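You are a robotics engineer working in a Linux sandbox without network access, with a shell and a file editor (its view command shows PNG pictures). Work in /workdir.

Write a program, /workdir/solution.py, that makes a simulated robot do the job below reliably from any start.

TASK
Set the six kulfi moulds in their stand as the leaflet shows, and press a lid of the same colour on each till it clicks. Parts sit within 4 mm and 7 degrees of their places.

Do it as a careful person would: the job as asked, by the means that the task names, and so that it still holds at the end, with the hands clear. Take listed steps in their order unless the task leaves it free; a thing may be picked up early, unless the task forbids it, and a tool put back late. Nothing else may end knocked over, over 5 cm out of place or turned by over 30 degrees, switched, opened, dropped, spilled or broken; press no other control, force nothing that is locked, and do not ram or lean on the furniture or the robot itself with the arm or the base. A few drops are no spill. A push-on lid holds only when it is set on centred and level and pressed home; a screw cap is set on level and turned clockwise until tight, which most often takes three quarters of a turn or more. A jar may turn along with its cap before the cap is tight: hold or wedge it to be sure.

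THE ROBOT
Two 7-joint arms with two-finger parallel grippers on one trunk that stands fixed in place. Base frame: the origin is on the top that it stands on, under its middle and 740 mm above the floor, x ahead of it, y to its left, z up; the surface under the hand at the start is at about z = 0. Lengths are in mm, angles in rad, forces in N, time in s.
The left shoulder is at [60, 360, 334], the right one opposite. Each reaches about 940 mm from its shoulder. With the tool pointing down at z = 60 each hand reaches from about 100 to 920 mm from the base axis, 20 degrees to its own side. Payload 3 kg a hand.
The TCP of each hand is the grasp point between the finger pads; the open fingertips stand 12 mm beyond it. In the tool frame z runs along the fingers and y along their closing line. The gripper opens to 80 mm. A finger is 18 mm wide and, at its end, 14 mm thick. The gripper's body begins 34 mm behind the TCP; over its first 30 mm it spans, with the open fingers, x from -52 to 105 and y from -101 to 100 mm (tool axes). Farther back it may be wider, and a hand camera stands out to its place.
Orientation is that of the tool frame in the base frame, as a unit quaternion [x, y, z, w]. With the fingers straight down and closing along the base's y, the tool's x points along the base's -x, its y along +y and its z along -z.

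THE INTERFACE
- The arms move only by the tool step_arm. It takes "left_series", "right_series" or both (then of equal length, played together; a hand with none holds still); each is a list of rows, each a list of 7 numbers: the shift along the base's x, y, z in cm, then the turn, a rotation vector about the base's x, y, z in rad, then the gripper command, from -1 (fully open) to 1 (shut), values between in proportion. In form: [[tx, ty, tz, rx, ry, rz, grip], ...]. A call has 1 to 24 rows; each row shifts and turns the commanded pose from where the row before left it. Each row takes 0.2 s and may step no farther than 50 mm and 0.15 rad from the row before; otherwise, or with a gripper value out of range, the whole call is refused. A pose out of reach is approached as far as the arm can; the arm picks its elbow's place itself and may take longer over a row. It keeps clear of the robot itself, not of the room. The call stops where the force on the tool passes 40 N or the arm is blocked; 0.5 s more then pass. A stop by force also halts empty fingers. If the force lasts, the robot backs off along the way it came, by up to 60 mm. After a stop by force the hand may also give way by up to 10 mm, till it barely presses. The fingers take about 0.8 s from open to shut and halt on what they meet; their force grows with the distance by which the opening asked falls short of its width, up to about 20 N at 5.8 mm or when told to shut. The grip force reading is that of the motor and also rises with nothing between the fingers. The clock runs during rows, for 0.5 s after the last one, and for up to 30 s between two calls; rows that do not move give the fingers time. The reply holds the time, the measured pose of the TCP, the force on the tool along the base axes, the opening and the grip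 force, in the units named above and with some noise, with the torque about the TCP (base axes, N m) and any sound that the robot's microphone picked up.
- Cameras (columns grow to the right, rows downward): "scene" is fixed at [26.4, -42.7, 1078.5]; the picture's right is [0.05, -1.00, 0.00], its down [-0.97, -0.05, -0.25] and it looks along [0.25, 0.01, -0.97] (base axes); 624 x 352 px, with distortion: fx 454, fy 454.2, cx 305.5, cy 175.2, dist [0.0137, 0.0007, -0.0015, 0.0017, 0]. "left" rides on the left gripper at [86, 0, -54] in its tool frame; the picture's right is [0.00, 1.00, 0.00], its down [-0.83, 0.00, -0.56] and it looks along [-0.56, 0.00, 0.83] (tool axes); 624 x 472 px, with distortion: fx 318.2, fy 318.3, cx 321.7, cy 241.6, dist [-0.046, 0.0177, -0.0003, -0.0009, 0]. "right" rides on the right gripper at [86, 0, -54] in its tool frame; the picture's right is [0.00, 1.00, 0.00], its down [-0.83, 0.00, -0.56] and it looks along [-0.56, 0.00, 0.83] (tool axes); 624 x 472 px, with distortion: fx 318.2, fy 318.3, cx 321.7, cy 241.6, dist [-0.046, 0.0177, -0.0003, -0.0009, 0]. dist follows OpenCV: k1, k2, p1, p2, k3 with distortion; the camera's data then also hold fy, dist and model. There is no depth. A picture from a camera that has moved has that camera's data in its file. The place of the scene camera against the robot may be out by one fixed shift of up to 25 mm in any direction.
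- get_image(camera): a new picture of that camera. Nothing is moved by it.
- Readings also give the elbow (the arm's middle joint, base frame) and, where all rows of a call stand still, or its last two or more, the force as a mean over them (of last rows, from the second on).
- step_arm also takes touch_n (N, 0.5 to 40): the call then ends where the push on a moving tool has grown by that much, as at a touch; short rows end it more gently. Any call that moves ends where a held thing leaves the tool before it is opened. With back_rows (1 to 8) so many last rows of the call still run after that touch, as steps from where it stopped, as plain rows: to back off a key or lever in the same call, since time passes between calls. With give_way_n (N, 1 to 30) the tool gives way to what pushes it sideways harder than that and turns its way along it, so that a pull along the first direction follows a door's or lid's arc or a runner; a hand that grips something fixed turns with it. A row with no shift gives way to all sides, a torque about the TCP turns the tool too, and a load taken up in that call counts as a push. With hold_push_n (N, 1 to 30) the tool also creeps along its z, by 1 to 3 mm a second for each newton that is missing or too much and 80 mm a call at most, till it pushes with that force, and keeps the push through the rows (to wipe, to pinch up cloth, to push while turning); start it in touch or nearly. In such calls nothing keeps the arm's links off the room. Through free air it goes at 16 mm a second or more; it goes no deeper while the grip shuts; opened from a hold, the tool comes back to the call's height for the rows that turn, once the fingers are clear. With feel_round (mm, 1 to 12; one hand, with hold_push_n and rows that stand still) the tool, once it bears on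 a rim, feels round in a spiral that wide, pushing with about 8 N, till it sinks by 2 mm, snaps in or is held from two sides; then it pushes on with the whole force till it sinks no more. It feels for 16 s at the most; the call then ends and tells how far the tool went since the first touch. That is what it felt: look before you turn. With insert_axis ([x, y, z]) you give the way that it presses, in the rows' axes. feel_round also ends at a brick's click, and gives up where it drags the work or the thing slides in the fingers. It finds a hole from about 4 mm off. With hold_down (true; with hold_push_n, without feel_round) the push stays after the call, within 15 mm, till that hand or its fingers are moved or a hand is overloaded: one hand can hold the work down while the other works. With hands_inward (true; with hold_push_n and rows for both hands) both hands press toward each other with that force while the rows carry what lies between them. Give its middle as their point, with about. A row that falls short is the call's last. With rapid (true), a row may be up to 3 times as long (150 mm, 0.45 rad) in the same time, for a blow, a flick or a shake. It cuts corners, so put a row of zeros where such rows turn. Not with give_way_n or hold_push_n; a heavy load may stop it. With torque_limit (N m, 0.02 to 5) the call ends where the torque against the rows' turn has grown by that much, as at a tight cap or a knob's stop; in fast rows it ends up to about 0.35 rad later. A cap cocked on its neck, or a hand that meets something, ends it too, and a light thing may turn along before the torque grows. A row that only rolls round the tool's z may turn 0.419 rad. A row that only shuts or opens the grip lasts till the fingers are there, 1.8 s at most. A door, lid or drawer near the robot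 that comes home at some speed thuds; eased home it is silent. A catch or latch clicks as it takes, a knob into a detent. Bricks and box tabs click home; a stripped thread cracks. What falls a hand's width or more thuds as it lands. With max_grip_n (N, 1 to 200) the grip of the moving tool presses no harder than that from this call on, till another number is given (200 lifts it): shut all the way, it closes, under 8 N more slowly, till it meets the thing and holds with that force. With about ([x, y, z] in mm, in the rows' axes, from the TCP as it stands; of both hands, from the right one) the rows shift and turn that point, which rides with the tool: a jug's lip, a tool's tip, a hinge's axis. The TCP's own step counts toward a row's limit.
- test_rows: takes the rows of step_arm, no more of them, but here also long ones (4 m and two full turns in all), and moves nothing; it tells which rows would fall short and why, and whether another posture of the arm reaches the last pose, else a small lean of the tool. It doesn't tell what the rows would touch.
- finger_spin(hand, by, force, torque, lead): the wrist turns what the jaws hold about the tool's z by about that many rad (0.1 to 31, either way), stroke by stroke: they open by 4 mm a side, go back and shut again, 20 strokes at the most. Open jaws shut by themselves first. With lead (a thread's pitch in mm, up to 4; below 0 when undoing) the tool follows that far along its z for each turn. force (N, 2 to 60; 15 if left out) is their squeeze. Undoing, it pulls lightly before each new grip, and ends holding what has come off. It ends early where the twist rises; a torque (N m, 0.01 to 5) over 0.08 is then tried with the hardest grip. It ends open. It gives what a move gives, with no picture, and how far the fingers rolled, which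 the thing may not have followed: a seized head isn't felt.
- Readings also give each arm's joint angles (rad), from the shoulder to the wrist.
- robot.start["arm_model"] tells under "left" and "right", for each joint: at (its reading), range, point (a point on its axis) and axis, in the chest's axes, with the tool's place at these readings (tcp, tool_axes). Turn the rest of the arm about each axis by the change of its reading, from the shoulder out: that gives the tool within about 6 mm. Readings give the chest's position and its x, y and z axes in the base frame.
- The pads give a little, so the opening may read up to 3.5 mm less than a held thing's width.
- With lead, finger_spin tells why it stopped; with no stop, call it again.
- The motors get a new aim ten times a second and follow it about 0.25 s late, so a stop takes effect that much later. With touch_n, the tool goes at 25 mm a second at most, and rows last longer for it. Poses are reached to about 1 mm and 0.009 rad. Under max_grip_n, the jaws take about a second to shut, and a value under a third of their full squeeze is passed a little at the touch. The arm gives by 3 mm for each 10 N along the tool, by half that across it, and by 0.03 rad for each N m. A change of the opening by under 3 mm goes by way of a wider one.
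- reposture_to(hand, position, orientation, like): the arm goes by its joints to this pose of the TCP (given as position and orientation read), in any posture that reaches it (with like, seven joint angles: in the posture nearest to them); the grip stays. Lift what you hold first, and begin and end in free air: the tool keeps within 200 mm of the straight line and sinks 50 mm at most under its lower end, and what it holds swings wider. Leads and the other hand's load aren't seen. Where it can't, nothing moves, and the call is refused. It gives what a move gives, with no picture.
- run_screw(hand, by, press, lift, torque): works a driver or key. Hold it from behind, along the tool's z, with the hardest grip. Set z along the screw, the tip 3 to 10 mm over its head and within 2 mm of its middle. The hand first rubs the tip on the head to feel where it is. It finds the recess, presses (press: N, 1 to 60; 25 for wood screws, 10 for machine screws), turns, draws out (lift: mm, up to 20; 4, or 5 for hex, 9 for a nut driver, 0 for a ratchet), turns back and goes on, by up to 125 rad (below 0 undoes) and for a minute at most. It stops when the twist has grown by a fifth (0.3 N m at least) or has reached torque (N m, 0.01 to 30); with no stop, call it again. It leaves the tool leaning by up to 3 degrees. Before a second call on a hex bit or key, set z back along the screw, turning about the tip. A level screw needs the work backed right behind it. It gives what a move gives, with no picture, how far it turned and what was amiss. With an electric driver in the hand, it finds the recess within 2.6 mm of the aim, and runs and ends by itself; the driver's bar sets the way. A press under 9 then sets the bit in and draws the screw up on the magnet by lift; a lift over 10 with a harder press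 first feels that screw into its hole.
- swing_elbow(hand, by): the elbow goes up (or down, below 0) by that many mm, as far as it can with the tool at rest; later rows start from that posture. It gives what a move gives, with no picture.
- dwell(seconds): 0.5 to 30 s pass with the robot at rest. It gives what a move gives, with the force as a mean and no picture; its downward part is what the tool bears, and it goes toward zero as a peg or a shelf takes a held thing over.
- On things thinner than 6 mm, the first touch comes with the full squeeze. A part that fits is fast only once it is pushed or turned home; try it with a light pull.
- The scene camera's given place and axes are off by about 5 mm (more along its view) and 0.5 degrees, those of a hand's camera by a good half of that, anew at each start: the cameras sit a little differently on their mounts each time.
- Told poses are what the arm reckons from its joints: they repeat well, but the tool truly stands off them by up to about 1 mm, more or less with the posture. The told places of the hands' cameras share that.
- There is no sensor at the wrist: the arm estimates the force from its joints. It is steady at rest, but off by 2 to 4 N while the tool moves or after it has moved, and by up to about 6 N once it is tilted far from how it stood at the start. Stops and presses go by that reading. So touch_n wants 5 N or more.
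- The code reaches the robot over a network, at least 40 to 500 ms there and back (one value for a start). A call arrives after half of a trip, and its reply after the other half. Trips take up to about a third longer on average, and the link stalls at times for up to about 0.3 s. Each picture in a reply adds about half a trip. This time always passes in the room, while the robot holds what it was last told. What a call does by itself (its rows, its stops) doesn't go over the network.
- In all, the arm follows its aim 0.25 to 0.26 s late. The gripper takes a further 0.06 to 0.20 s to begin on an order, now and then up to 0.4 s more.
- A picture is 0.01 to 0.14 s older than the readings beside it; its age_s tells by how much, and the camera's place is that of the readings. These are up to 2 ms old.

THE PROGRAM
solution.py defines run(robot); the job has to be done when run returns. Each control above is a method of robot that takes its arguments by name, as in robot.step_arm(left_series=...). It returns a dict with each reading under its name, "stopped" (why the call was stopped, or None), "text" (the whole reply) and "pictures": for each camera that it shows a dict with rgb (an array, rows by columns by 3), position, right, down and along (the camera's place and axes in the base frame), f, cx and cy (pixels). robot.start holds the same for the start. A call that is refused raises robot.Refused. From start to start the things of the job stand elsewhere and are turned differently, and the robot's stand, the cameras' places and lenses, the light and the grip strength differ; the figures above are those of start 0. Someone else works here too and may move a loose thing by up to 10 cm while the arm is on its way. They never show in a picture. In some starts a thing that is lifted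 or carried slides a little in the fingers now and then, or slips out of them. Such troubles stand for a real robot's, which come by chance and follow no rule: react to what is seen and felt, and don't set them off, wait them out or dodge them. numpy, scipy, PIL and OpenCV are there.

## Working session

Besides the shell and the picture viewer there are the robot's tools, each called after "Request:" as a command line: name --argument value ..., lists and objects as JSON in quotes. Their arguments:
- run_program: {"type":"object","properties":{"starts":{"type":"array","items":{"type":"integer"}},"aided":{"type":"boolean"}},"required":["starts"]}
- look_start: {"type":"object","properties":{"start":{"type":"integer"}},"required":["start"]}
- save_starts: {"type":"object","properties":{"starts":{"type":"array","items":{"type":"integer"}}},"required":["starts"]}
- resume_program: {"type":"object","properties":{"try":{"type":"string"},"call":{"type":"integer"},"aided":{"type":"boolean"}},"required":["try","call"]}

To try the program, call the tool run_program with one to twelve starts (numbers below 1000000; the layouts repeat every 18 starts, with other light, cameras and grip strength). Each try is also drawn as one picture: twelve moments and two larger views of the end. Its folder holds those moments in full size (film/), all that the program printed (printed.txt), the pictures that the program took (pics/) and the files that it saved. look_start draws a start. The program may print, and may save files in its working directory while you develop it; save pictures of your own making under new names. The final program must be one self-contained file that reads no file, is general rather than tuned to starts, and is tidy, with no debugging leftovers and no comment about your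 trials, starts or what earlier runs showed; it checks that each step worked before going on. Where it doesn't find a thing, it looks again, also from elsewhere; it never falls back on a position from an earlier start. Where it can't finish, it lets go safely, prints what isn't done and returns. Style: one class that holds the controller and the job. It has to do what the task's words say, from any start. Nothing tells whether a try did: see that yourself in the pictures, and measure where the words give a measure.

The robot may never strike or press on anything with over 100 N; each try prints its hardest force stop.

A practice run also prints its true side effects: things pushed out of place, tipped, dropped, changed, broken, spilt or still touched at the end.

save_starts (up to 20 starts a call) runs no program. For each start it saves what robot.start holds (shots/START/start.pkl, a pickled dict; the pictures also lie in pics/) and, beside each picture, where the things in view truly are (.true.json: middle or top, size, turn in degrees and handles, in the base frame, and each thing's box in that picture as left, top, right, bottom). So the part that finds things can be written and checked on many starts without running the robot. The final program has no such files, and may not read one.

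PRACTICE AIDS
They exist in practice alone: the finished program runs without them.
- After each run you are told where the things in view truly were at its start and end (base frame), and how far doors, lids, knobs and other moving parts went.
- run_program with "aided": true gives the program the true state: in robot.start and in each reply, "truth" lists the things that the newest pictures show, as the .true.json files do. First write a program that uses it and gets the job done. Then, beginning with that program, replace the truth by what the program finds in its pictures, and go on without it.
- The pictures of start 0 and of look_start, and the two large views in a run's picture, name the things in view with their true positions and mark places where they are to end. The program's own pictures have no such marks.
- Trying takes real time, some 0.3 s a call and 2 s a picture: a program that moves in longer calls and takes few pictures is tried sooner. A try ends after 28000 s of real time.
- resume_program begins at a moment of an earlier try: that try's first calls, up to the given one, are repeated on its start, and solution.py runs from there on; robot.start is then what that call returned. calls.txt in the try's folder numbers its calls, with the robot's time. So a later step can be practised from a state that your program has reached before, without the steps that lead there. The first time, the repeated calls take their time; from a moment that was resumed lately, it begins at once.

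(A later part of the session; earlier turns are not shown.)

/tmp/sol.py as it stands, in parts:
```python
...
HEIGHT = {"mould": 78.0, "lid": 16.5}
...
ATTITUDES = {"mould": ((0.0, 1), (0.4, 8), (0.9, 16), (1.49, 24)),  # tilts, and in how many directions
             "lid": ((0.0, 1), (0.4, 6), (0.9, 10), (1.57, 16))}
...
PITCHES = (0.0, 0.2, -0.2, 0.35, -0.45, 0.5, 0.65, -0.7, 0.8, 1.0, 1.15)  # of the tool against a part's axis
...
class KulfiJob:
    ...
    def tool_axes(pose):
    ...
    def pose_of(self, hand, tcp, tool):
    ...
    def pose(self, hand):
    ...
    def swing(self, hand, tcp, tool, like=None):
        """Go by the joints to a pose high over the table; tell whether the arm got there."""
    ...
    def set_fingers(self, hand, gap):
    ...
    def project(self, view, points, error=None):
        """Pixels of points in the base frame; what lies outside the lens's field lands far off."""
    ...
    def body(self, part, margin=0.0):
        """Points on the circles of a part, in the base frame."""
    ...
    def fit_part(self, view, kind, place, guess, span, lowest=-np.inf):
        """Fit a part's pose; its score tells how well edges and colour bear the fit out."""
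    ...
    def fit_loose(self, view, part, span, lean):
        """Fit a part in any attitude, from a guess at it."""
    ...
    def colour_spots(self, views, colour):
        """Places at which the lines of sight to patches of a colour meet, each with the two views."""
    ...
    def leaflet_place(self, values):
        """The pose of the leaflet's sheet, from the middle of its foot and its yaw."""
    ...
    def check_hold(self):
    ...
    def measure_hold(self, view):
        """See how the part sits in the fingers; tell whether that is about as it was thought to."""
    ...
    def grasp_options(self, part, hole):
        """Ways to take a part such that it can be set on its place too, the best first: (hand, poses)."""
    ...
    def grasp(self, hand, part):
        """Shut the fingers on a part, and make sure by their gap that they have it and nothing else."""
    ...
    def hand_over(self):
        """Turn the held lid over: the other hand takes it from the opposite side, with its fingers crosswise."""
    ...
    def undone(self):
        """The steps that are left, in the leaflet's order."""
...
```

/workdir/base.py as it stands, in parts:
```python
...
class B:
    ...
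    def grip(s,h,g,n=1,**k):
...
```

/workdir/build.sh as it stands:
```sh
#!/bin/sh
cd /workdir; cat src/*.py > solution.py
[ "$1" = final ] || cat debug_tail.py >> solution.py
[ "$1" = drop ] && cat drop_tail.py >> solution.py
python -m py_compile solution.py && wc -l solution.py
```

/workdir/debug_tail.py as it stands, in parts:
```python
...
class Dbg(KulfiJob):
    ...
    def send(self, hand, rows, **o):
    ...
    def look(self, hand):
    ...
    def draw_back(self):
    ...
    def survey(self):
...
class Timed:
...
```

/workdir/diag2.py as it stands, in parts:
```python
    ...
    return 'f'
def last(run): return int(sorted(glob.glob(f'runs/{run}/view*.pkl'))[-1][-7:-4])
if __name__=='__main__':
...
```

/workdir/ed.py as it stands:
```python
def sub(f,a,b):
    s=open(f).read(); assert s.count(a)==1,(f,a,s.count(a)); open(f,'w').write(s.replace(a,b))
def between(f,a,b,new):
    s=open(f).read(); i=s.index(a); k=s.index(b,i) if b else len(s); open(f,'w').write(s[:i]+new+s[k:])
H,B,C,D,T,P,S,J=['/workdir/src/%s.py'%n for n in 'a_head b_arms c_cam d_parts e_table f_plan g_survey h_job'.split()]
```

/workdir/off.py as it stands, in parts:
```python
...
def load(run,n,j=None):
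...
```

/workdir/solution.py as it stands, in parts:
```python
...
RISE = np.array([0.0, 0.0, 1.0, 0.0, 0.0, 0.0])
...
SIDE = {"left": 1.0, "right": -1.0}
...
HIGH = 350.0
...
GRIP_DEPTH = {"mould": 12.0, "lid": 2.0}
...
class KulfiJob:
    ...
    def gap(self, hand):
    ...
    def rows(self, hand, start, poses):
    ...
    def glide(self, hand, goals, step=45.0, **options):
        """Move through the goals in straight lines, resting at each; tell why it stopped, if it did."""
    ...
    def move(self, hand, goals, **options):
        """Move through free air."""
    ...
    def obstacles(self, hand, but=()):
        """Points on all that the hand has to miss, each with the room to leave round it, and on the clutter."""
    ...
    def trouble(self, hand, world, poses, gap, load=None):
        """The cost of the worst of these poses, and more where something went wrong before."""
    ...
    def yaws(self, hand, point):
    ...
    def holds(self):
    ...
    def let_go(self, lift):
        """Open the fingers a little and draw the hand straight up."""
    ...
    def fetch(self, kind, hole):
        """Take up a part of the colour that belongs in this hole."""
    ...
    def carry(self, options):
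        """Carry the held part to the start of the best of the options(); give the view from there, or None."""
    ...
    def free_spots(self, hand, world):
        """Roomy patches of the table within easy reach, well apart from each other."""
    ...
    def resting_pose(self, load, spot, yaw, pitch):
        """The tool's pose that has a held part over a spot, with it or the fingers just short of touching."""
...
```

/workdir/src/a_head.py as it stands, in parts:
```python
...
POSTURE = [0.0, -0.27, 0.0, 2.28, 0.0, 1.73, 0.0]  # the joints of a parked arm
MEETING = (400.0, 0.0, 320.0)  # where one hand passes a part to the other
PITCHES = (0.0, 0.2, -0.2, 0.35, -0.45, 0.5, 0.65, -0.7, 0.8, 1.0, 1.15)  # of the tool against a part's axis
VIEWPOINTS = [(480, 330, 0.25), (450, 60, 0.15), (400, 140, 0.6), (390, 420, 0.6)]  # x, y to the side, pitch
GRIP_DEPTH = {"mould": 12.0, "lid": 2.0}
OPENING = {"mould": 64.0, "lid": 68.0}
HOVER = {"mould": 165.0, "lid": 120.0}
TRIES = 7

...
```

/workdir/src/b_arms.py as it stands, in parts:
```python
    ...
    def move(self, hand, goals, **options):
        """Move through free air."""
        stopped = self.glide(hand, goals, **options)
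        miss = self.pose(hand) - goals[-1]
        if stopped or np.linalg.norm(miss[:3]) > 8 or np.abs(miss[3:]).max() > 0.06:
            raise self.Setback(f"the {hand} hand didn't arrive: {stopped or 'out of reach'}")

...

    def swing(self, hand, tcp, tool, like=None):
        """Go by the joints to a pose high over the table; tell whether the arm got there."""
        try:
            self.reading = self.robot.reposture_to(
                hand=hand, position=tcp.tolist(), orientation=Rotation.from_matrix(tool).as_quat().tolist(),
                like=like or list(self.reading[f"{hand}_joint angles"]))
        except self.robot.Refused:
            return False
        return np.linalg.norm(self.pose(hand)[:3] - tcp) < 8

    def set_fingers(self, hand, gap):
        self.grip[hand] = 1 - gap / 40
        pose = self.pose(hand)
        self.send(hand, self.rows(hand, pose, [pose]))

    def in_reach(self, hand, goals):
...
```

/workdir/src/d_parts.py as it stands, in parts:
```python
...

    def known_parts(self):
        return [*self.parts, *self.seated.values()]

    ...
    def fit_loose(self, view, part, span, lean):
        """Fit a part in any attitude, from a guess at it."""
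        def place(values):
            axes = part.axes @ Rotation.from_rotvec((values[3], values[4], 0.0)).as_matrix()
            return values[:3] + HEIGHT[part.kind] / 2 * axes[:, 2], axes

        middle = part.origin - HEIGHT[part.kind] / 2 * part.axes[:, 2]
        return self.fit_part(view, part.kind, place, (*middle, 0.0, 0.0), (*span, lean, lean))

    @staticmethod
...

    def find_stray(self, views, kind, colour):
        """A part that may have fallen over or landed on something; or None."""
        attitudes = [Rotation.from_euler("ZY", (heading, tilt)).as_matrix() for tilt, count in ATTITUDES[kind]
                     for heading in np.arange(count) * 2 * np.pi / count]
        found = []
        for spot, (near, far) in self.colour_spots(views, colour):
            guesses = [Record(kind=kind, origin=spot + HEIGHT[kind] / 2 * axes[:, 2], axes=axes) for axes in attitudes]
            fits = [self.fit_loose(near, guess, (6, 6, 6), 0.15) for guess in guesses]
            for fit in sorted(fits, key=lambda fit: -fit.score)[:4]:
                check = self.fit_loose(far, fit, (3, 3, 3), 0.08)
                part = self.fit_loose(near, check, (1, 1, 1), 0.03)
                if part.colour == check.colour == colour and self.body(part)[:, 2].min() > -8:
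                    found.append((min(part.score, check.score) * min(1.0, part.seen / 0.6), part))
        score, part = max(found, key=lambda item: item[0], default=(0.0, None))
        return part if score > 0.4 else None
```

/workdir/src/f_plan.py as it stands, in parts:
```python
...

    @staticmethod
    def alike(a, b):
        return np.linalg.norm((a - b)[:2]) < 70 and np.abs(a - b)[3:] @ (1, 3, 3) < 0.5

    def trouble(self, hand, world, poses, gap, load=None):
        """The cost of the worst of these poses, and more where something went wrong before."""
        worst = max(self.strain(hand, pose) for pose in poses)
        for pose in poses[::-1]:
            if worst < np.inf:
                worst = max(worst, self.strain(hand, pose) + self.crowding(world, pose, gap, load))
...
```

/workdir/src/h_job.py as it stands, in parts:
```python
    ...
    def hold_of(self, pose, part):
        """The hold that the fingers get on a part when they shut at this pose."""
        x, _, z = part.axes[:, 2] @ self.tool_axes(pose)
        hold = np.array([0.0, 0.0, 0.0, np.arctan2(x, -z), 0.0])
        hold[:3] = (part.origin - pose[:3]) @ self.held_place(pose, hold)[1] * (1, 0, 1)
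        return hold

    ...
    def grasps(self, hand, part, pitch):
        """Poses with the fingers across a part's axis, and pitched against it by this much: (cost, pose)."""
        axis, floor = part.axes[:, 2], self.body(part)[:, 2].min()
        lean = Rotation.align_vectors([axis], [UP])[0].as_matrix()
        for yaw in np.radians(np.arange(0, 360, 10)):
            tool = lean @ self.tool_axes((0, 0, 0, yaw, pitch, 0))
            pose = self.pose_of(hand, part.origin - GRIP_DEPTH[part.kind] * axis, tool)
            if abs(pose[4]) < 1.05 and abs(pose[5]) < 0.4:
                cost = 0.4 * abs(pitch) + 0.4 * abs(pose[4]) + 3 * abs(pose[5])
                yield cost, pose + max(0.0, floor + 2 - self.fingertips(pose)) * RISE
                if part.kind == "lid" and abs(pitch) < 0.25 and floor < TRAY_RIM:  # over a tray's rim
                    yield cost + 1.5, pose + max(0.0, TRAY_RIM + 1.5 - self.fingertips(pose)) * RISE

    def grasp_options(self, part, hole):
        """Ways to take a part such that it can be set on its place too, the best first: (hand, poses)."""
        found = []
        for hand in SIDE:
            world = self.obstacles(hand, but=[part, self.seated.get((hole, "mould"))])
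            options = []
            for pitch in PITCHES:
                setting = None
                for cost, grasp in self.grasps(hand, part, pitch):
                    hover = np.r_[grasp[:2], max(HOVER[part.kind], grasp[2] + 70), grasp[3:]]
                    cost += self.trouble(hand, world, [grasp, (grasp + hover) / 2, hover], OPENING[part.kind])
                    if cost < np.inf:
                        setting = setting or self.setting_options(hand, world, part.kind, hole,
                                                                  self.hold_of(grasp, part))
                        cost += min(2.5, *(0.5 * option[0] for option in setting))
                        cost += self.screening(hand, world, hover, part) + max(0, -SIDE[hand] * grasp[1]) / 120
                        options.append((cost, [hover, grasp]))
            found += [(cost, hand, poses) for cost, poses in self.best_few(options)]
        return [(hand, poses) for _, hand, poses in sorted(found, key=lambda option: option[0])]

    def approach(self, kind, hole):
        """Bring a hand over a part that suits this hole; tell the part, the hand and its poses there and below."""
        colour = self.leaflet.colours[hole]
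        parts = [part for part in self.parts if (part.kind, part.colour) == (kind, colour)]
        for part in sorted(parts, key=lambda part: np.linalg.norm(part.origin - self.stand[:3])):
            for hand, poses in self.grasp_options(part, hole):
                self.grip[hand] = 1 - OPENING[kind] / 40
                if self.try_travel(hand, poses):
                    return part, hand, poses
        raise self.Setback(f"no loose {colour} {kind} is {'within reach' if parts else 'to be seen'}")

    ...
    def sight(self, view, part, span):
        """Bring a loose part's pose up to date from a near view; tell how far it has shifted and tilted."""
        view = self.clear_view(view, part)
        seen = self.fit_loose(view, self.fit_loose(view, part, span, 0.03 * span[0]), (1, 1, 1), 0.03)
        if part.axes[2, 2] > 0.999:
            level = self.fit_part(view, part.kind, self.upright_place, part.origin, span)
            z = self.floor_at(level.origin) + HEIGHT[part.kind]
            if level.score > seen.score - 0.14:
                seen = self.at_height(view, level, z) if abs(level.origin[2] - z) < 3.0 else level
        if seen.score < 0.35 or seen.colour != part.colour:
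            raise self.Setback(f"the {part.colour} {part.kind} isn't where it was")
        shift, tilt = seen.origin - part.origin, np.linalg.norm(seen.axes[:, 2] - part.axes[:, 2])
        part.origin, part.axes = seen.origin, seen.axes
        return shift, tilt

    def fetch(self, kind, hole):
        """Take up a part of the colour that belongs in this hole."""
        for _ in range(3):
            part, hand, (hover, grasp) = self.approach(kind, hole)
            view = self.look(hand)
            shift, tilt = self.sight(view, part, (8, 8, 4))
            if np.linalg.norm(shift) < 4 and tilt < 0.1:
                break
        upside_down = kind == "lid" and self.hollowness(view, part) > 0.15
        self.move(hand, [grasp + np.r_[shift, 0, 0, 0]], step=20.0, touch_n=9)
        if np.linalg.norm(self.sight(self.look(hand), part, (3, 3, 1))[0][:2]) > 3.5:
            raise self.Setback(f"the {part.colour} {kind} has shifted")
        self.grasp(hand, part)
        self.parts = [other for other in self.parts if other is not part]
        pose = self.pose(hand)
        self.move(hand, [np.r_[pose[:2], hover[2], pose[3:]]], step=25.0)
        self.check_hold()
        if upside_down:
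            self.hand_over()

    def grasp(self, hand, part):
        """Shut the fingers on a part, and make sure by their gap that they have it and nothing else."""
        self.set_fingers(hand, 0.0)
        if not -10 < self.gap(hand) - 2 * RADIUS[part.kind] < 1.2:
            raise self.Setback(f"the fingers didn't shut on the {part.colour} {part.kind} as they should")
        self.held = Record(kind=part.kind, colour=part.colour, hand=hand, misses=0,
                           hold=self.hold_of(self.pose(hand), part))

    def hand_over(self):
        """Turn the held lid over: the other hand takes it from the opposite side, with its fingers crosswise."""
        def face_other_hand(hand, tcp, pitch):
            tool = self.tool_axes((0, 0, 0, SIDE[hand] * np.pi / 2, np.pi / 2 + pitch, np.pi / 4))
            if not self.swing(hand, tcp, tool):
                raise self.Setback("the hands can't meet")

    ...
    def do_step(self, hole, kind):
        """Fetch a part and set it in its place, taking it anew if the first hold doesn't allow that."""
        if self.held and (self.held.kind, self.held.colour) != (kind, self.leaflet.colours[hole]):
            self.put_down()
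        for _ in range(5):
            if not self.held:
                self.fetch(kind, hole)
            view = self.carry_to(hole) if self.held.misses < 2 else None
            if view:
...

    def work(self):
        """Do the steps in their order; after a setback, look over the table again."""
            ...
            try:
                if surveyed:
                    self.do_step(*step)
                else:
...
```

```bash
cd /workdir && cat > /tmp/e1.py <<'EOF'
import sys; sys.path.insert(0,'/workdir')
from ed import *
sub(B,'''        miss = self.pose(hand) - goals[-1]
        if stopped or np.linalg.norm(miss[:3]) > 8 or np.abs(miss[3:]).max() > 0.06:
''','''        pose = self.pose(hand)
        askew = np.abs(self.tool_axes(pose) - self.tool_axes(goals[-1])).max()
        if stopped or np.linalg.norm((pose - goals[-1])[:3]) > 8 or askew > 0.06:
''')
EOF
python /tmp/e1.py; grep -h "swing\|FLIP" runs/012_*/log.txt | cut -c1-220 | head -50; for d in runs/011_start{11,2,4,5,7}; do echo $d; grep -n "gap 0\.\|gap -\?0\|leaves\|left the" $d/log.txt | cut -c1-260 | head -4; done
```

```text
[ 213.3] swing left True [390.5 419.6 350.2   0.    0.6   0. ] [-0.049, -0.267, -0.075, 2.281, -0.086, 1.724, -0.103] [55.1, 365.9, 661.1] 
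[ 682.3] FLIP
[ 690.7] swing right True [400.2    0.5  320.3    4.72   2.07   0.79] [-0.942, 0.887, 1.368, 2.438, 1.272, 1.138, -0.29] [275.9, -519.0, 521.0] 
[ 694.7] swing left True [400.3  144.6  320.8    1.58   1.57   0.79] [1.061, -0.471, -1.0, 2.786, 1.431, 1.183, 1.415] [69.9, 484.9, 636.1] 
[ 706.3] swing right True [ 389.7 -419.   350.3    0.     0.6   -0. ] [-0.059, -0.272, -0.065, 2.285, -0.086, 1.721, -0.105] [54.0, -365.0, 660.9] 
[ 710.1] swing left True [390.3 420.1 349.8  -0.    0.6  -0. ] [-0.045, -0.269, -0.08, 2.283, -0.087, 1.723, -0.105] [54.9, 366.0, 661.1] 
[1056.2] swing left True [391.1 419.  349.7  -0.    0.6  -0. ] [-0.063, -0.265, -0.061, 2.279, -0.082, 1.724, -0.106] [56.0, 364.8, 661.1] 
[ 155.9] swing left True [389.6  420.1  349.8   -0.     0.6    0.01] [-0.061, -0.271, -0.063, 2.285, -0.089, 1.723, -0.105] [55.2, 365.1, 660.9] 
[ 118.8] swing left True [390.   420.5  350.3   -0.     0.59  -0.  ] [-0.063, -0.272, -0.065, 2.285, -0.084, 1.719, -0.108] [53.8, 365.0, 661.0] 
[ 405.5] swing left True [389.9  420.3  349.9    0.     0.59  -0.  ] [-0.068, -0.272, -0.061, 2.286, -0.082, 1.719, -0.106] [53.9, 365.1, 661.0] 
[ 784.3] swing right True [ 389.8 -420.5  349.6    0.     0.6    0. ] [-0.052, -0.272, -0.073, 2.286, -0.087, 1.719, -0.105] [53.9, -366.0, 661.0] 
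[ 134.7] swing left True [389.6 420.1 349.7   0.    0.6   0. ] [-0.066, -0.271, -0.059, 2.285, -0.086, 1.723, -0.105] [55.0, 364.9, 661.1] 
[ 120.9] swing left True [390.  420.3 349.5   0.    0.6   0. ] [-0.061, -0.267, -0.066, 2.283, -0.086, 1.724, -0.105] [55.9, 365.0, 661.1] 
[ 486.6] FLIP
[ 496.5] swing left True [399.7    0.1  319.3   -4.71   1.36   0.79] [1.993, -0.958, -1.363, 2.599, 1.194, 0.403, 1.59] [236.0, 553.8, 529.9] 
[ 499.7] swing right True [ 399.4  -141.7   318.9    -1.57    1.57    0.78] [0.625, -0.29, -0.576, 2.78, 1.538, 1.405, -0.18] [67.1, -409.9, 656.9] 
[ 511.7] swing left True [389.9  419.6  349.8   -0.01   0.6    0.  ] [-0.054, -0.271, -0.068, 2.285, -0.089, 1.723, -0.103] [55.0, 364.9, 661.0] 
[ 515.2] swing right True [ 390.3 -420.6  349.9   -0.     0.6   -0. ] [-0.033, -0.267, -0.093, 2.281, -0.089, 1.726, -0.096] [55.0, -367.0, 661.0] 
[ 937.3] swing right True [400.1   -0.5  319.7    4.72   2.06   0.78] [-0.674, 0.442, 1.054, 2.426, 1.529, 1.55, -0.347] [239.0, -410.9, 602.1] 
[ 940.4] swing left True [400.6  137.1  318.4    1.57   1.58   0.79] [1.358, -0.794, -1.255, 2.796, 1.269, 0.853, 1.466] [92.9, 579.0, 574.1] 
[ 950.5] swing right True [ 390.  -420.1  349.7    0.     0.6    0. ] [-0.056, -0.267, -0.07, 2.283, -0.086, 1.724, -0.105] [55.1, -366.1, 661.1] 
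[ 954.5] swing left True [389.8 420.3 350.2  -0.    0.6   0. ] [-0.054, -0.272, -0.072, 2.285, -0.087, 1.721, -0.105] [54.1, 366.0, 661.1] 
[1190.2] swing left True [400.4   -0.5  320.    -4.71   1.58   0.78] [1.864, -0.56, -1.323, 2.62, 1.801, 0.824, 1.201] [180.1, 481.3, 611.9] 
[1193.7] swing right True [ 400.   -142.5   319.9    -1.58    1.58    0.79] [1.424, -1.121, -1.349, 2.84, 0.983, 0.581, 0.065] [98.9, -644.9, 487.9] 
[1205.4] swing left True [389.4 420.  350.2   0.    0.6   0. ] [-0.045, -0.271, -0.079, 2.285, -0.087, 1.724, -0.099] [54.0, 366.1, 661.0] 
[1205.4] swing right False [400.   -13.7  319.4    4.71   1.58   0.79] [2.018, -1.365, -1.386, 2.641, 1.403, 0.105, -0.361] [266.1, -601.1, 413.1] 
[1214.3] swing right True [ 389.9 -420.4  349.5   -0.     0.6    0. ] [-0.021, -0.272, -0.105, 2.285, -0.091, 1.721, -0.098] [54.0, -367.9, 659.9] 
[1308.5] swing left False [389.4  420.   349.7   -0.01   0.6    0.  ] [-0.487, -0.286, 0.332, 2.286, -0.024, 1.717, -0.195] [59.9, 330.1, 658.9] 
[1424.0] swing left True [400.    -0.6  320.2   -4.71   1.37   0.79] [1.958, -0.806, -1.349, 2.581, 1.34, 0.538, 1.515] [216.0, 529.0, 566.1] 
[1427.5] swing right True [ 399.9  -143.1   320.4    -1.57    1.57    0.79] [1.421, -1.115, -1.346, 2.84, 0.981, 0.583, 0.066] [99.1, -643.9, 490.0] 
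[1439.5] swing left True [389.8 419.7 349.9  -0.    0.6   0. ] [-0.051, -0.271, -0.072, 2.285, -0.089, 1.723, -0.103] [55.0, 366.2, 660.8] 
[1443.7] swing right True [ 389.7 -420.3  349.9    0.     0.6   -0. ] [-0.056, -0.271, -0.07, 2.285, -0.089, 1.723, -0.106] [55.1, -364.9, 660.9] 
[1559.5] swing left True [400.    -0.2  319.8   -4.72   1.38   0.79] [1.115, -0.159, -0.632, 2.574, 1.696, 1.173, 1.471] [111.0, 367.0, 656.9] 
[1563.0] swing right True [ 398.9  -143.2   319.4    -1.58    1.57    0.79] [1.417, -1.114, -1.346, 2.843, 0.986, 0.585, 0.059] [98.1, -644.0, 490.1] 
[1574.0] swing left True [389.7  420.1  349.9    0.     0.61   0.  ] [-0.044, -0.267, -0.08, 2.281, -0.089, 1.728, -0.098] [55.9, 365.9, 660.9] 
[1578.2] swing right True [ 389.9 -420.4  349.9   -0.     0.6    0. ] [-0.056, -0.271, -0.072, 2.283, -0.086, 1.723, -0.106] [55.1, -366.1, 661.1] 
[1683.2] swing left True [399.5   -0.4  319.7   -4.72   1.78   0.79] [-1.098, 1.251, 1.667, 2.594, 1.969, 0.372, 0.651] [269.1, 587.0, 440.2] 
[1686.6] swing right True [ 398.5  -144.    318.5    -1.57    1.57    0.79] [1.417, -1.112, -1.351, 2.843, 0.976, 0.592, 0.066] [97.1, -644.1, 490.0] 
[1693.6] swing left False [399.9   -0.1  319.7   -4.72   1.78   0.79] [-1.098, 1.251, 1.667, 2.594, 1.969, 0.372, 0.651] [269.0, 586.9, 441.0] 
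[1703.0] swing right True [ 389.9 -420.8  350.1   -0.     0.6    0. ] [-0.047, -0.269, -0.08, 2.281, -0.086, 1.724, -0.103] [55.2, -365.9, 661.0] 
[1703.0] swing left False [399.3   63.6  323.1   -4.02   1.6    0.67] [-1.749, 0.609, 2.292, 2.887, 2.864, 0.831, 0.415] [97.1, 504.9, 624.1] 
runs/011_start11
runs/011_start2
runs/011_start4
runs/011_start5
runs/011_start7
```

```bash
cd /workdir && grep -n -i "thud\|slip\|no longer\|left the\|lost" runs/00[6-9]*/log.txt runs/01[01]*/log.txt runs/00[6-9]*/printed.txt runs/01[01]*/printed.txt 2>/dev/null | cut -c1-330 | head -20; ls runs/011_start11 | head -20; python - <<'EOF'
import pickle
s=pickle.load(open('/workdir/shots/0/start.pkl','rb'))
import pprint; pprint.pprint(s['arm_model'],width=200,compact=True)
EOF
```

```text
runs/007_start0/log.txt:190:[ 259.9] send left 5 {} [342.3  342.   165.    -0.77   0.4   -0.  ] F [-1.1, 1.7, 0.4] gap 0.0  stopped in row 5 (left hand): the held thing left the tool; the commanded pose is now the measured one
runs/007_start0/log.txt:252:[ 351.5] send left 5 {} [402.3  275.1  165.3   -0.24   0.     0.01] F [-3.2, 0.6, 0.3] gap 0.0  stopped in row 5 (left hand): the held thing left the tool; the commanded pose is now the measured one
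runs/007_start0/log.txt:289:[ 415.2] send left 5 {} [388.6  267.4  165.4   -2.37  -0.2   -0.  ] F [-1.3, 1.1, -2.2] gap 0.0  stopped in row 5 (left hand): the held thing left the tool; the commanded pose is now the measured one
runs/010_start5/log.txt:462:[ 474.0] send right 27 {} [ 234.6  -381.7   121.9    -0.32    0.65   -0.01] F [0.3, 1.5, -1.4] gap 0.0 thud stopped in row 9 (right hand): the held thing left the tool; the commanded pose is now the measured one
runs/010_start9/log.txt:240:[ 336.9] send left 13 {} [569.2  489.8  165.3    0.24   0.    -0.  ] F [-0.7, 0.9, -1.1] gap 0.0  stopped in row 1 (left hand): the held thing left the tool; the commanded pose is now the measured one
runs/007_start0/printed.txt:2:mould 5: the left hand didn't arrive: stopped in row 5 (left hand): the held thing left the tool; the commanded pose is now the measured one
runs/007_start0/printed.txt:3:mould 6: the left hand didn't arrive: stopped in row 5 (left hand): the held thing left the tool; the commanded pose is now the measured one
runs/007_start0/printed.txt:4:mould 6: the left hand didn't arrive: stopped in row 5 (left hand): the held thing left the tool; the commanded pose is now the measured one
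runs/010_start5/printed.txt:3:lid 6: the right hand didn't arrive: stopped in row 9 (right hand): the held thing left the tool; the commanded pose is now the measured one
runs/010_start9/printed.txt:3:mould 5: the left hand didn't arrive: stopped in row 1 (left hand): the held thing left the tool; the commanded pose is now the measured one
calls.txt
film
film.png
log.txt
pics
printed.txt
solution.py
view001.pkl
view002.pkl
view003.pkl
view004.pkl
view005.pkl
view006.pkl
view007.pkl
view008.pkl
view009.pkl
view010.pkl
view011.pkl
view012.pkl
view013.pkl
{'left': {'at': [0.07627, 0.11641, 0.05079, 2.12895, -0.00698, 0.89535, 0.13352],
          'axis': [[0.0, 0.0, -1.0], [0.0762, 0.9971, 0.0], [-0.1158, 0.0089, -0.9932], [0.1264, 0.992, -0.0059], [-0.7744, 0.1024, 0.6243], [0.1307, 0.9914, -0.0005], [-0.0012, 0.0006, 1.0]],
          'point': [[60.0, 360.0, 0.0], [60.0, 360.0, 0.0], [96.6, 357.2, 313.9], [177.9, 346.8, 304.3], [526.4, 301.3, 129.0], [526.4, 301.3, 129.0], [613.7, 289.8, 22.1]],
          'range': [[-2.86234, 2.86234], [-1.72788, 1.72788], [-2.86234, 2.86234], [0.10472, 3.03687], [-2.86234, 2.86234], [-0.57596, 3.12414], [-3.64774, 2.07694]],
          'slides': [False, False, False, False, False, False, False],
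          'tcp': [613.9, 289.7, -77.9],
          'tool_axes': [[-1.0, -0.0025, -0.0012], [-0.0025, 1.0, -0.0006], [0.0012, -0.0006, -1.0]]},
 'right': {'at': [0.10263, -0.05323, 0.10804, 2.14344, 0.00803, 1.04947, 0.20333],
           'axis': [[0.0, 0.0, 1.0], [-0.1024, 0.9947, 0.0], [-0.053, -0.0055, 0.9986], [-0.2089, 0.9779, -0.0057], [0.8494, 0.1785, -0.4966], [-0.205, 0.9788, 0.0013], [0.0013, 0.0016, -1.0]],
           'point': [[60.0, -360.0, 0.0], [60.0, -360.0, 0.0], [43.3, -361.7, 315.6], [123.8, -344.5, 320.0], [490.0, -267.0, 200.9], [490.0, -267.0, 200.9], [576.3, -248.8, 94.0]],
           'range': [[-2.86234, 2.86234], [-1.72788, 1.72788], [-2.86234, 2.86234], [0.10472, 3.03687], [-2.86234, 2.86234], [-0.57596, 3.12414], [-3.64774, 2.07694]],
           'slides': [False, False, False, False, False, False, False],
           'tcp': [576.4, -248.6, -6.0],
           'tool_axes': [[-1.0, -0.003, -0.0013], [-0.003, 1.0, 0.0016], [0.0013, 0.0016, -1.0]]}}
```

```bash
cd /workdir && cat > exp_tail.py <<'EOF'


def run(robot):
    j = Dbg(Timed(robot))
    for hand in SIDE:
        pose = j.pose(hand); j.glide(hand, [np.r_[pose[:2], max(pose[2], HIGH + 10), pose[3:]]])
    j.survey()
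    for hole, depth in ((0, 12.0), (1, 6.0)):
        GRIP_DEPTH['mould'] = depth
        j.fetch('mould', hole)
        load = j.held; hand = load.hand
        world = j.obstacles(hand)
        def options():
            for spot in j.free_spots(hand, world):
                for yaw in j.yaws(hand, spot)[::2]:
                    down = j.resting_pose(load, spot, yaw, load.hold[3] + 1.0)
                    poses = [down + 100 * RISE, down + 50 * RISE, down]
                    yield j.trouble(hand, world, poses, 60, load), poses
        j.carry(options)
        j.move(hand, [j.pose(hand) - 65 * RISE])
        for force in (10, 6, 4, 3, 2, 1.5, 1.0):
            p = j.pose(hand)
            j.send(hand, j.rows(hand, p, [p] * 8), max_grip_n=force)
            j.look(hand)
            t = min((t for t in j.truth if 'mould' in t['name']), key=lambda t: np.linalg.norm(t['centre'] - j.pose(hand)[:3]))
            print(force, j.pose(hand), j.gap(hand), j.reading[hand + '_finger_force'], j.reading[hand + '_force'], t['centre'], t['tilt'])
            if j.gap(hand) < 20: break
        j.send(hand, j.rows(hand, p, [p] * 4), max_grip_n=200)
        if j.holds():
            j.move(hand, [j.pose(hand) - 15 * RISE])
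            j.let_go(100)
        j.held = None
        j.draw_back(); j.survey()
EOF
cat src/*.py debug_tail.py exp_tail.py > solution.py
```

```text
(no output)
```

Request:
run_program --starts '[0]' --aided true

```text
start 0: the program ran to its end; ended at 285 s after 149 calls; force stops 0; side effects: none; picture: runs/013_start0/film.png
truly, at the start (base frame, mm): kulfi stand middle [319.0, 2.0, 23.0], turned 47.0 degrees; yellow kulfi mould middle [318.0, 275.0, 43.0], turned 90.0 degrees; green kulfi mould middle [342.0, 342.0, 43.0], turned 140.0 degrees; pink kulfi mould middle [319.0, 196.0, 43.0], turned 90.0 degrees; pink kulfi mould middle [401.0, 275.0, 43.0], turned 90.0 degrees; green kulfi mould middle [221.0, 291.0, 39.0], turned 15.0 degrees; yellow kulfi mould middle [501.0, 396.0, 39.0], turned 105.0 degrees; yellow mould lid middle [571.0, -349.0, 8.0], turned -152.0 degrees; green mould lid middle [535.0, -271.0, 8.0], turned -93.0 degrees; pink mould lid middle [241.0, -303.0, 8.0], turned -11.0 degrees; pink mould lid middle [364.0, -434.0, 8.0], turned 90.0 degrees; green mould lid middle [365.0, -253.0, 12.0], turned -84.0 degrees; yellow mould lid middle [211.0, -183.0, 8.0], turned -158.0 degrees; kulfi leaflet middle [615.0, -3.0, 133.0], turned -102.0 degrees; small black tray middle [360.0, 275.0, 7.0], turned -90.0 degrees; stone mortar middle [700.0, -440.0, 45.0], turned -90.0 degrees
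truly, at the end (base frame, mm): kulfi stand middle [319.0, 2.0, 23.0], turned 47.0 degrees; yellow kulfi mould middle [318.0, 275.0, 43.0], turned 90.0 degrees; green kulfi mould middle [342.0, 342.0, 43.0], turned 140.0 degrees; pink kulfi mould middle [318.0, 196.0, 43.0], turned 90.0 degrees; pink kulfi mould middle [401.0, 275.0, 43.0], turned 90.0 degrees; green kulfi mould middle [404.0, -325.0, 43.0], turned -149.0 degrees; yellow kulfi mould middle [501.0, 396.0, 39.0], turned 105.0 degrees; yellow mould lid middle [571.0, -349.0, 8.0], turned -152.0 degrees; green mould lid middle [535.0, -271.0, 8.0], turned -93.0 degrees; pink mould lid middle [241.0, -303.0, 8.0], turned -11.0 degrees; pink mould lid middle [364.0, -434.0, 8.0], turned 90.0 degrees; green mould lid middle [365.0, -253.0, 12.0], turned -84.0 degrees; yellow mould lid middle [211.0, -183.0, 8.0], turned -158.0 degrees; teal t-shirt middle [370.0, -568.0, 32.0], its own corners (two of the hem, then the upper outer ends) [[365.0, -489.0, 1.0], [373.0, -561.0, 1.0], [271.0, -617.0, 1.0], [447.0, -513.0, 1.0]], the middle of its top edge [347.0, -652.0, 5.0], 20% lying open; red checked cloth middle [301.0, 570.0, 24.0], its own corners [[383.0, 573.0, 1.0], [331.0, 473.0, 1.0], [215.0, 457.0, 18.0], [347.0, 616.0, 1.0]], 21% lying open; yellow dishcloth middle [490.0, 556.0, 18.0], its own corners [[447.0, 566.0, 6.0], [489.0, 481.0, 1.0], [544.0, 589.0, 6.0], [499.0, 669.0, 2.0]], 25% lying open
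10 [318.9 194.9  99.8  -1.4   0.2  -0. ] 44.1 9.7 [-1.2, 1.7, -0.9] [318.0, 196.0, 73.0] 0
6 [318.9 194.9  99.5  -1.4   0.2  -0. ] 44.2 6.3 [-1.8, 1.6, -0.9] [318.0, 196.0, 72.0] 0
4 [318.9 194.9 100.3  -1.4   0.2  -0. ] 44.2 3.8 [-1.5, 1.1, -0.8] [318.0, 196.0, 73.0] 0
3 [318.9 194.9 100.3  -1.4   0.2  -0. ] 44.2 4.2 [-1.9, 1.3, -0.7] [318.0, 196.0, 73.0] 0
2 [319.7 195.2  99.9  -1.4   0.2  -0. ] 44.3 1.4 [-1.8, 1.5, -0.5] [319.0, 196.0, 73.0] 0
1.5 [319.7 195.2  99.9  -1.4   0.2  -0. ] 44.3 2.3 [-2.2, 1.5, -0.6] [319.0, 196.0, 73.0] 0
1.0 [319.7 195.2  99.9  -1.4   0.2  -0. ] 44.3 1.9 [-2.0, 1.6, -0.9] [319.0, 196.0, 73.0] 0
10 [ 391.7  -329.     93.9    -0.08    0.8     0.  ] 43.9 10.5 [-0.1, 0.6, -1.2] [364.0, -327.0, 78.0] 57
6 [ 391.6  -329.     94.3    -0.08    0.8     0.  ] 44.1 6.0 [1.0, 0.3, -1.6] [364.0, -327.0, 78.0] 57
4 [ 391.5  -329.     94.     -0.08    0.8     0.  ] 44.2 4.4 [1.4, -0.5, -1.6] [364.0, -327.0, 78.0] 56
3 [ 391.5  -329.     94.     -0.08    0.8     0.  ] 44.2 4.7 [1.0, -0.6, -1.9] [364.0, -327.0, 78.0] 56
2 [ 391.4  -329.     93.8    -0.08    0.8     0.  ] 43.9 1.9 [0.5, -0.4, -0.9] [398.0, -327.0, 54.0] 7
1.5 [ 391.4  -329.     93.8    -0.08    0.8     0.  ] 43.9 1.8 [-0.2, -0.4, -1.5] [398.0, -327.0, 54.0] 7
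1.0 [ 391.4  -329.     93.8    -0.08    0.8     0.  ] 43.9 1.3 [-0.2, -0.7, -0.7] [398.0, -327.0, 54.0] 7
```

```bash
cd /workdir && cat > t40.py <<'EOF'
from off import *
best=None
for n in range(1,9):
    j,v=load('011_start10',n)
    j2,_=load('011_start10',20)
    o,a=j2.leaflet_place(j2.leaflet.values)
    c=np.array([[0,y,z] for z in (300,0) for y in (210,-210)])@a.T+o
    p=j.project(v,c); inside=((p>0)&(p<(624,472))).all(1).sum()
    print(n,inside,p.round().tolist())
import json
s=pickle.load(open('shots/10/start.pkl','rb'))
pic=s['pictures']['scene']; im=np.asarray(pic['rgb'])
cv2.imwrite('v/a.png',cv2.resize(im[:150,180:480,::-1],None,fx=4,fy=4,interpolation=cv2.INTER_CUBIC))
EOF
python t40.py; ls runs/003_start0 | head; ls v | head -30
grep -h "sight mould\|sight lid\|^\[.*\]     sight" runs/011_*/log.txt | awk '{for(i=1;i<=NF;i++) if($i=="score") print $(i+1)}' | sort -n | awk '{a[NR]=$1} END{print NR, a[1],a[2],a[5],a[10],a[int(NR*.1)],a[int(NR*.25)],a[int(NR*.5)]}'
```

```text
1 1 [[29.0, 475.0], [-452.0, 523.0], [142.0, 208.0], [-137.0, 246.0]]
2 3 [[369.0, 465.0], [-78.0, 499.0], [337.0, 201.0], [55.0, 237.0]]
3 1 [[256.0, 753.0], [-440.0, 842.0], [281.0, 352.0], [-7.0, 387.0]]
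4 1 [[-213.0, 767.0], [-906.0, 856.0], [86.0, 356.0], [-206.0, 394.0]]
5 2 [[877.0, 481.0], [340.0, 525.0], [614.0, 212.0], [319.0, 248.0]]
6 3 [[507.0, 464.0], [55.0, 495.0], [426.0, 202.0], [136.0, 237.0]]
7 2 [[727.0, 745.0], [30.0, 849.0], [478.0, 349.0], [185.0, 390.0]]
8 1 [[1216.0, 786.0], [501.0, 876.0], [674.0, 360.0], [384.0, 400.0]]
calls.txt
film
film.png
leaf.pkl
leaf.png
m1.pkl
m1.png
pics
printed.txt
sc3.pkl
a.png
b.png
m0.png
m1.png
m2.png
426 0.00 0.00 0.00 0.42 0.58 0.68 0.79
```

View /workdir/runs/003_start0/leaf.png

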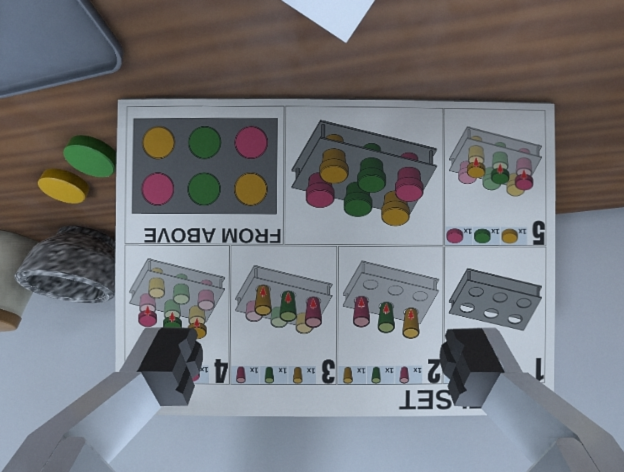

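```bash
cd /workdir && cat > /tmp/e2.py <<'EOF'
import sys; sys.path.insert(0,'/workdir')
from ed import *
sub(H,'''VIEWPOINTS =''','''LYING_PITCHES = (1.5, -1.5, 1.25, -1.25, 1.75, -1.75, 1.0, -1.0)
VIEWPOINTS =''')
sub(H,'''MEETING = (400.0, 0.0, 320.0)  # where one hand passes a part to the other
''','''MEETING = (400.0, 0.0, 320.0)  # where one hand passes a part to the other
MEETING_POSTURE = {"left": [0.6, -0.25, -0.55, 2.7, 1.55, 1.35, 1.45],
                   "right": [0.6, -0.25, -0.55, 2.7, 1.55, 1.35, -0.15]}
''')
sub(B,'''    def swing(self, hand, tcp, tool, like=None):''','''    def swing(self, hand, tcp, tool, posture):''')
sub(B,'''            self.reading = self.robot.reposture_to(
                hand=hand, position=tcp.tolist(), orientation=Rotation.from_matrix(tool).as_quat().tolist(),
                like=like or list(self.reading[f"{hand}_joint angles"]))
''','''            self.reading = self.robot.reposture_to(hand=hand, position=tcp.tolist(), like=posture,
                                                   orientation=Rotation.from_matrix(tool).as_quat().tolist())
''')
sub(B,'''    def set_fingers(self, hand, gap):
        self.grip[hand] = 1 - gap / 40
        pose = self.pose(hand)
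        self.send(hand, self.rows(hand, pose, [pose]))
''','''    def set_fingers(self, hand, gap, squeeze=200.0):
        self.grip[hand] = 1 - gap / 40
        pose = self.pose(hand)
        self.send(hand, self.rows(hand, pose, [pose]), max_grip_n=squeeze)
''')
between(D,'''    def find_stray(''',None,'''    def fit_any_way(self, view, kind, middle):
        """Fits of a part about this middle from guesses in all attitudes, the best first."""
        attitudes = [Rotation.from_euler("ZY", (heading, tilt)).as_matrix() for tilt, count in ATTITUDES[kind]
                     for heading in np.arange(count) * 2 * np.pi / count]
        guesses = [Record(kind=kind, origin=middle + HEIGHT[kind] / 2 * axes[:, 2], axes=axes) for axes in attitudes]
        return sorted((self.fit_loose(view, guess, (6, 6, 6), 0.15) for guess in guesses), key=lambda fit: -fit.score)

    def find_stray(self, views, kind, colour):
        """A part that may have fallen over or landed on something; or None."""
        found = []
        for spot, (near, far) in self.colour_spots(views, colour):
            for fit in self.fit_any_way(near, kind, spot)[:4]:
                check = self.fit_loose(far, fit, (3, 3, 3), 0.08)
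                part = self.fit_loose(near, check, (1, 1, 1), 0.03)
                if part.colour == check.colour == colour and self.body(part)[:, 2].min() > -8:
                    found.append((min(part.score, check.score) * min(1.0, part.seen / 0.6), part))
        score, part = max(found, key=lambda item: item[0], default=(0.0, None))
        return part if score > 0.4 else None
''')
sub(D,'''        middle = part.origin - HEIGHT[part.kind] / 2 * part.axes[:, 2]
        return self.fit_part(view, part.kind, place, (*middle, 0.0, 0.0), (*span, lean, lean))
''','''        return self.fit_part(view, part.kind, place, (*self.middle(part), 0.0, 0.0), (*span, lean, lean))
''')
sub(D,'''    def known_parts(self):''','''    @staticmethod
    def middle(part):
        return part.origin - HEIGHT[part.kind] / 2 * part.axes[:, 2]

    @staticmethod
    def lying(part):
        return part.kind == "mould" and part.axes[2, 2] < 0.5

    def known_parts(self):''')
sub(J,'''        for yaw in np.radians(np.arange(0, 360, 10)):
            tool = lean @ self.tool_axes((0, 0, 0, yaw, pitch, 0))
            pose = self.pose_of(hand, part.origin - GRIP_DEPTH[part.kind] * axis, tool)
''','''        tcp = part.origin - GRIP_DEPTH["lying mould" if self.lying(part) else part.kind] * axis
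        for yaw in np.arctan2(axis[1], axis[0]) + np.radians(np.arange(0, 360, 10)):
            pose = self.pose_of(hand, tcp, lean @ self.tool_axes((0, 0, 0, yaw, pitch, 0)))
''')
sub(J,'''                cost = 0.4 * abs(pitch) + 0.4 * abs(pose[4]) + 3 * abs(pose[5])
''','''                cost = 0.4 * abs(pitch) * axis[2] + 0.4 * abs(pose[4]) + 3 * abs(pose[5])
''')
sub(H,'''GRIP_DEPTH = {"mould": 12.0, "lid": 2.0}''','''GRIP_DEPTH = {"mould": 12.0, "lying mould": 3.0, "lid": 2.0}''')
sub(J,'''            for pitch in PITCHES:
''','''            for pitch in LYING_PITCHES if self.lying(part) else PITCHES:
''')
sub(J,'''        """The hold that the fingers get on a part when they shut at this pose."""
''','''        """The hold that the fingers get on a part when they shut at this pose; a lying mould comes to hang."""
        if self.lying(part):
            return np.array([0.0, 0.0, 1.0, pose[4], 0.0])
''')
sub(J,'''        seen = self.fit_loose(view, self.fit_loose(view, part, span, 0.03 * span[0]), (1, 1, 1), 0.03)
''','''        seen = self.fit_loose(view, self.fit_loose(view, part, span, 0.03 * span[0]), (1, 1, 1), 0.03)
        if seen.score < 0.55 and span[0] > 5:
            other = self.fit_loose(view, self.fit_any_way(view, part.kind, self.middle(part))[0], (1, 1, 1), 0.03)
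            seen = other if other.score > max(seen.score + 0.1, 0.55) and other.seen > 0.6 else seen
''')
between(J,'''        self.grasp(hand, part)
        self.parts = [other''','''    def grasp(self''','''        self.grasp(hand, part)
        self.parts = [other for other in self.parts if other is not part]
        self.held.misses = MISSES if upside_down else 0
        self.lift(hover[2], self.lying(part))
        if upside_down and abs(self.held.hold[3]) < 0.7:
            self.hand_over()

    def lift(self, z, loosely):
        """Lift the grasped part; in a loose grip, a mould that lay on its side swings upright about its rim."""
        hand, pose = self.held.hand, self.pose(self.held.hand)
        if loosely:
            self.set_fingers(hand, 0.0, LOOSE_GRIP)
            self.glide(hand, [pose + 85 * RISE], step=6.0)
            self.set_fingers(hand, 0.0)
        self.move(hand, [np.r_[pose[:2], z, pose[3:]]], step=25.0)
        self.check_hold()
        if loosely:
            self.measure_hold(self.look(hand))

''')
sub(H,'''TRIES = 7''','''LOOSE_GRIP = 1.5  # N
MISSES, TRIES = 2, 7  # with one hold on a part, and at one step''')
sub(J,'''self.held.misses < 2 else''','''self.held.misses < MISSES else''')
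sub(J,'''            if not self.swing(hand, tcp, tool):''','''            if not self.swing(hand, tcp, tool, MEETING_POSTURE[hand]):''')
sub(J,'''        if self.held and (self.held.kind, self.held.colour) != (kind, self.leaflet.colours[hole]):
''','''        if self.held and not self.suits(self.held, hole, kind):
''')
sub(J,'''        parts = [part for part in self.parts if (part.kind, part.colour) == (kind, colour)]
''','''        parts = [part for part in self.parts if self.suits(part, hole, kind)]
''')
sub(J,'''    def approach(self, kind, hole):''','''    def suits(self, part, hole, kind):
        return (part.kind, part.colour) == (kind, self.leaflet.colours[hole])

    def approach(self, kind, hole):''')
between(J,'''    def work(self):''','''            try:
                if surveyed''','''    def next_step(self, setbacks):
        """The leaflet leaves the order within a row free: what is in the hand first, what gave trouble last."""
        hole, kind = self.undone()[0]
        row = [step for step in self.undone() if (step[0] // 3, step[1]) == (hole // 3, kind)]
        return min(row, key=lambda step: (not (self.held and self.suits(self.held, *step)), setbacks[step]))

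    def work(self):
        """Do the steps in their order; after a setback, look over the table again."""
        setbacks, surveyed = Counter(), False
        while self.undone() and setbacks[self.next_step(setbacks)] < TRIES:
            step = self.next_step(setbacks)
''')
EOF
python /tmp/e2.py && ./build.sh drop && python t31.py 012_start3 2>&1 | tail -12; cat > t41.py <<'EOF'
from off import *
import sys
def last(run): return int(sorted(glob.glob(f'runs/{run}/view*.pkl'))[-1][-7:-4])
for run in sys.argv[1:]:
    n=last(run); j,v=load(run,n)
    for p in j.parts:
        if p.axes[2,2]>.999: continue
        hole=j.leaflet.colours.index(p.colour)
        cs=[]; bf=j.best_few
        def b(o,count=5):
            r=bf(o,count); cs.extend(round(c,2) for c,_ in r); return r
        j.best_few=b
        o=j.grasp_options(p,hole); j.best_few=bf
        print(run,p.kind,p.colour,p.origin,p.axes[:,2],len(o),sorted(cs)[:3],o[0][0] if o else None,o[0][1][1] if o else None,[(q.colour,q.origin[:2].round().tolist()) for q in j.parts if q.kind=='mould' and q is not p])
EOF
python t41.py 012_start3 012_start14 012_start15 012_start17
```

```text
1481 solution.py
012_start3 [21, 22, 23, 24, 25, 26, 27, 28] survey 22.991474151611328 11 1
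mould pink [383.02 250.11  82.  ] [0. 0. 1.] 3.7s 10 [np.float64(0.03), np.float64(0.03), np.float64(0.05)] left [383.02 250.11  70.    -0.35   0.     0.  ] [-0.  0. 12. -0.  0.]
mould green [503.19 336.44  78.  ] [0. 0. 1.] 2.6s 9 [np.float64(0.04), np.float64(0.07), np.float64(0.1)] left [503.19 336.44  66.    -0.17   0.     0.  ] [ 0.  0. 12. -0.  0.]
lid green [ 436.1 -128.2   16.5] [0. 0. 1.] 5.5s 10 [np.float64(0.23), np.float64(0.41), np.float64(0.51)] right [ 436.1  -128.2    15.55   -0.17    0.2     0.  ] [-0.   -0.    0.95  0.2   0.  ]
lid pink [440.4  -36.17  16.5 ] [0. 0. 1.] 3.8s 10 [np.float64(0.24), np.float64(0.35), np.float64(0.53)] right [440.4  -36.17  15.55   0.     0.2    0.  ] [-0.    0.    0.95  0.2   0.  ]
lid green [ 222.28 -326.29   16.5 ] [0. 0. 1.] 2.0s 7 [np.float64(2.09), np.float64(3.01), np.float64(3.36)] right [ 222.28 -326.29   17.      0.      0.65    0.  ] [ 0.    0.   -0.5   0.65  0.  ]
mould yellow [214.62 106.48  78.  ] [0. 0. 1.] 4.4s 10 [np.float64(0.2), np.float64(0.24), np.float64(0.25)] left [214.62 106.48  66.    -1.05   0.2    0.  ] [ 0.   0.  12.   0.2  0. ]
mould yellow [230.64 237.99  78.  ] [0. 0. 1.] 3.1s 10 [np.float64(0.71), np.float64(0.88), np.float64(1.1)] left [230.64 237.99  66.     0.     0.65   0.  ] [-0.    0.   12.    0.65  0.  ]
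lid yellow [ 380.48 -399.1    20.5 ] [0. 0. 1.] 3.4s 7 [np.float64(0.24), np.float64(0.25), np.float64(0.27)] right [ 380.48 -399.1    18.5    -1.05    0.      0.  ] [-0.  0.  2. -0.  0.]
lid yellow [ 479.6  -407.66   16.5 ] [0. 0. 1.] 3.0s 5 [np.float64(0.0), np.float64(0.16), np.float64(0.34)] right [ 479.6  -407.66   14.5    -0.17    0.      0.  ] [ 0.  0.  2. -0.  0.]
lid pink [ 412.73 -325.14   20.5 ] [0. 0. 1.] 3.4s 10 [np.float64(0.2), np.float64(0.38), np.float64(0.58)] right [ 412.73 -325.14   19.55    0.17    0.2     0.  ] [-0.    0.    0.95  0.2   0.  ]
mould green [398.91 226.05  26.52] [0.4  0.91 0.09] 0.4s 0 [] None None None
012_start3 mould green [397.39 225.39  26.7 ] [0.4  0.91 0.13] 0 [] None None [('pink', [383.0, 250.0])]
012_start14 mould pink [428.89  88.91  34.59] [ 0.11 -0.98  0.15] 10 [np.float64(0.68), np.float64(0.71), np.float64(0.86)] left [428.56  91.86  34.15  -1.43  -0.08   0.17] []
012_start15 mould yellow [397.07 123.36  24.5 ] [ 0.08  1.   -0.03] 6 [np.float64(1.56), np.float64(1.73), np.float64(2.14)] left [396.83 120.38  24.58  -1.65   0.15   0.  ] [('green', [214.0, 103.0]), ('pink', [500.0, 169.0])]
012_start17 mould pink [192.41   3.48  22.99] [-0.99  0.13  0.12] 10 [np.float64(0.29), np.float64(0.35), np.float64(0.52)] left [195.37   3.1   22.65  -0.13   0.29   0.  ] []
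```

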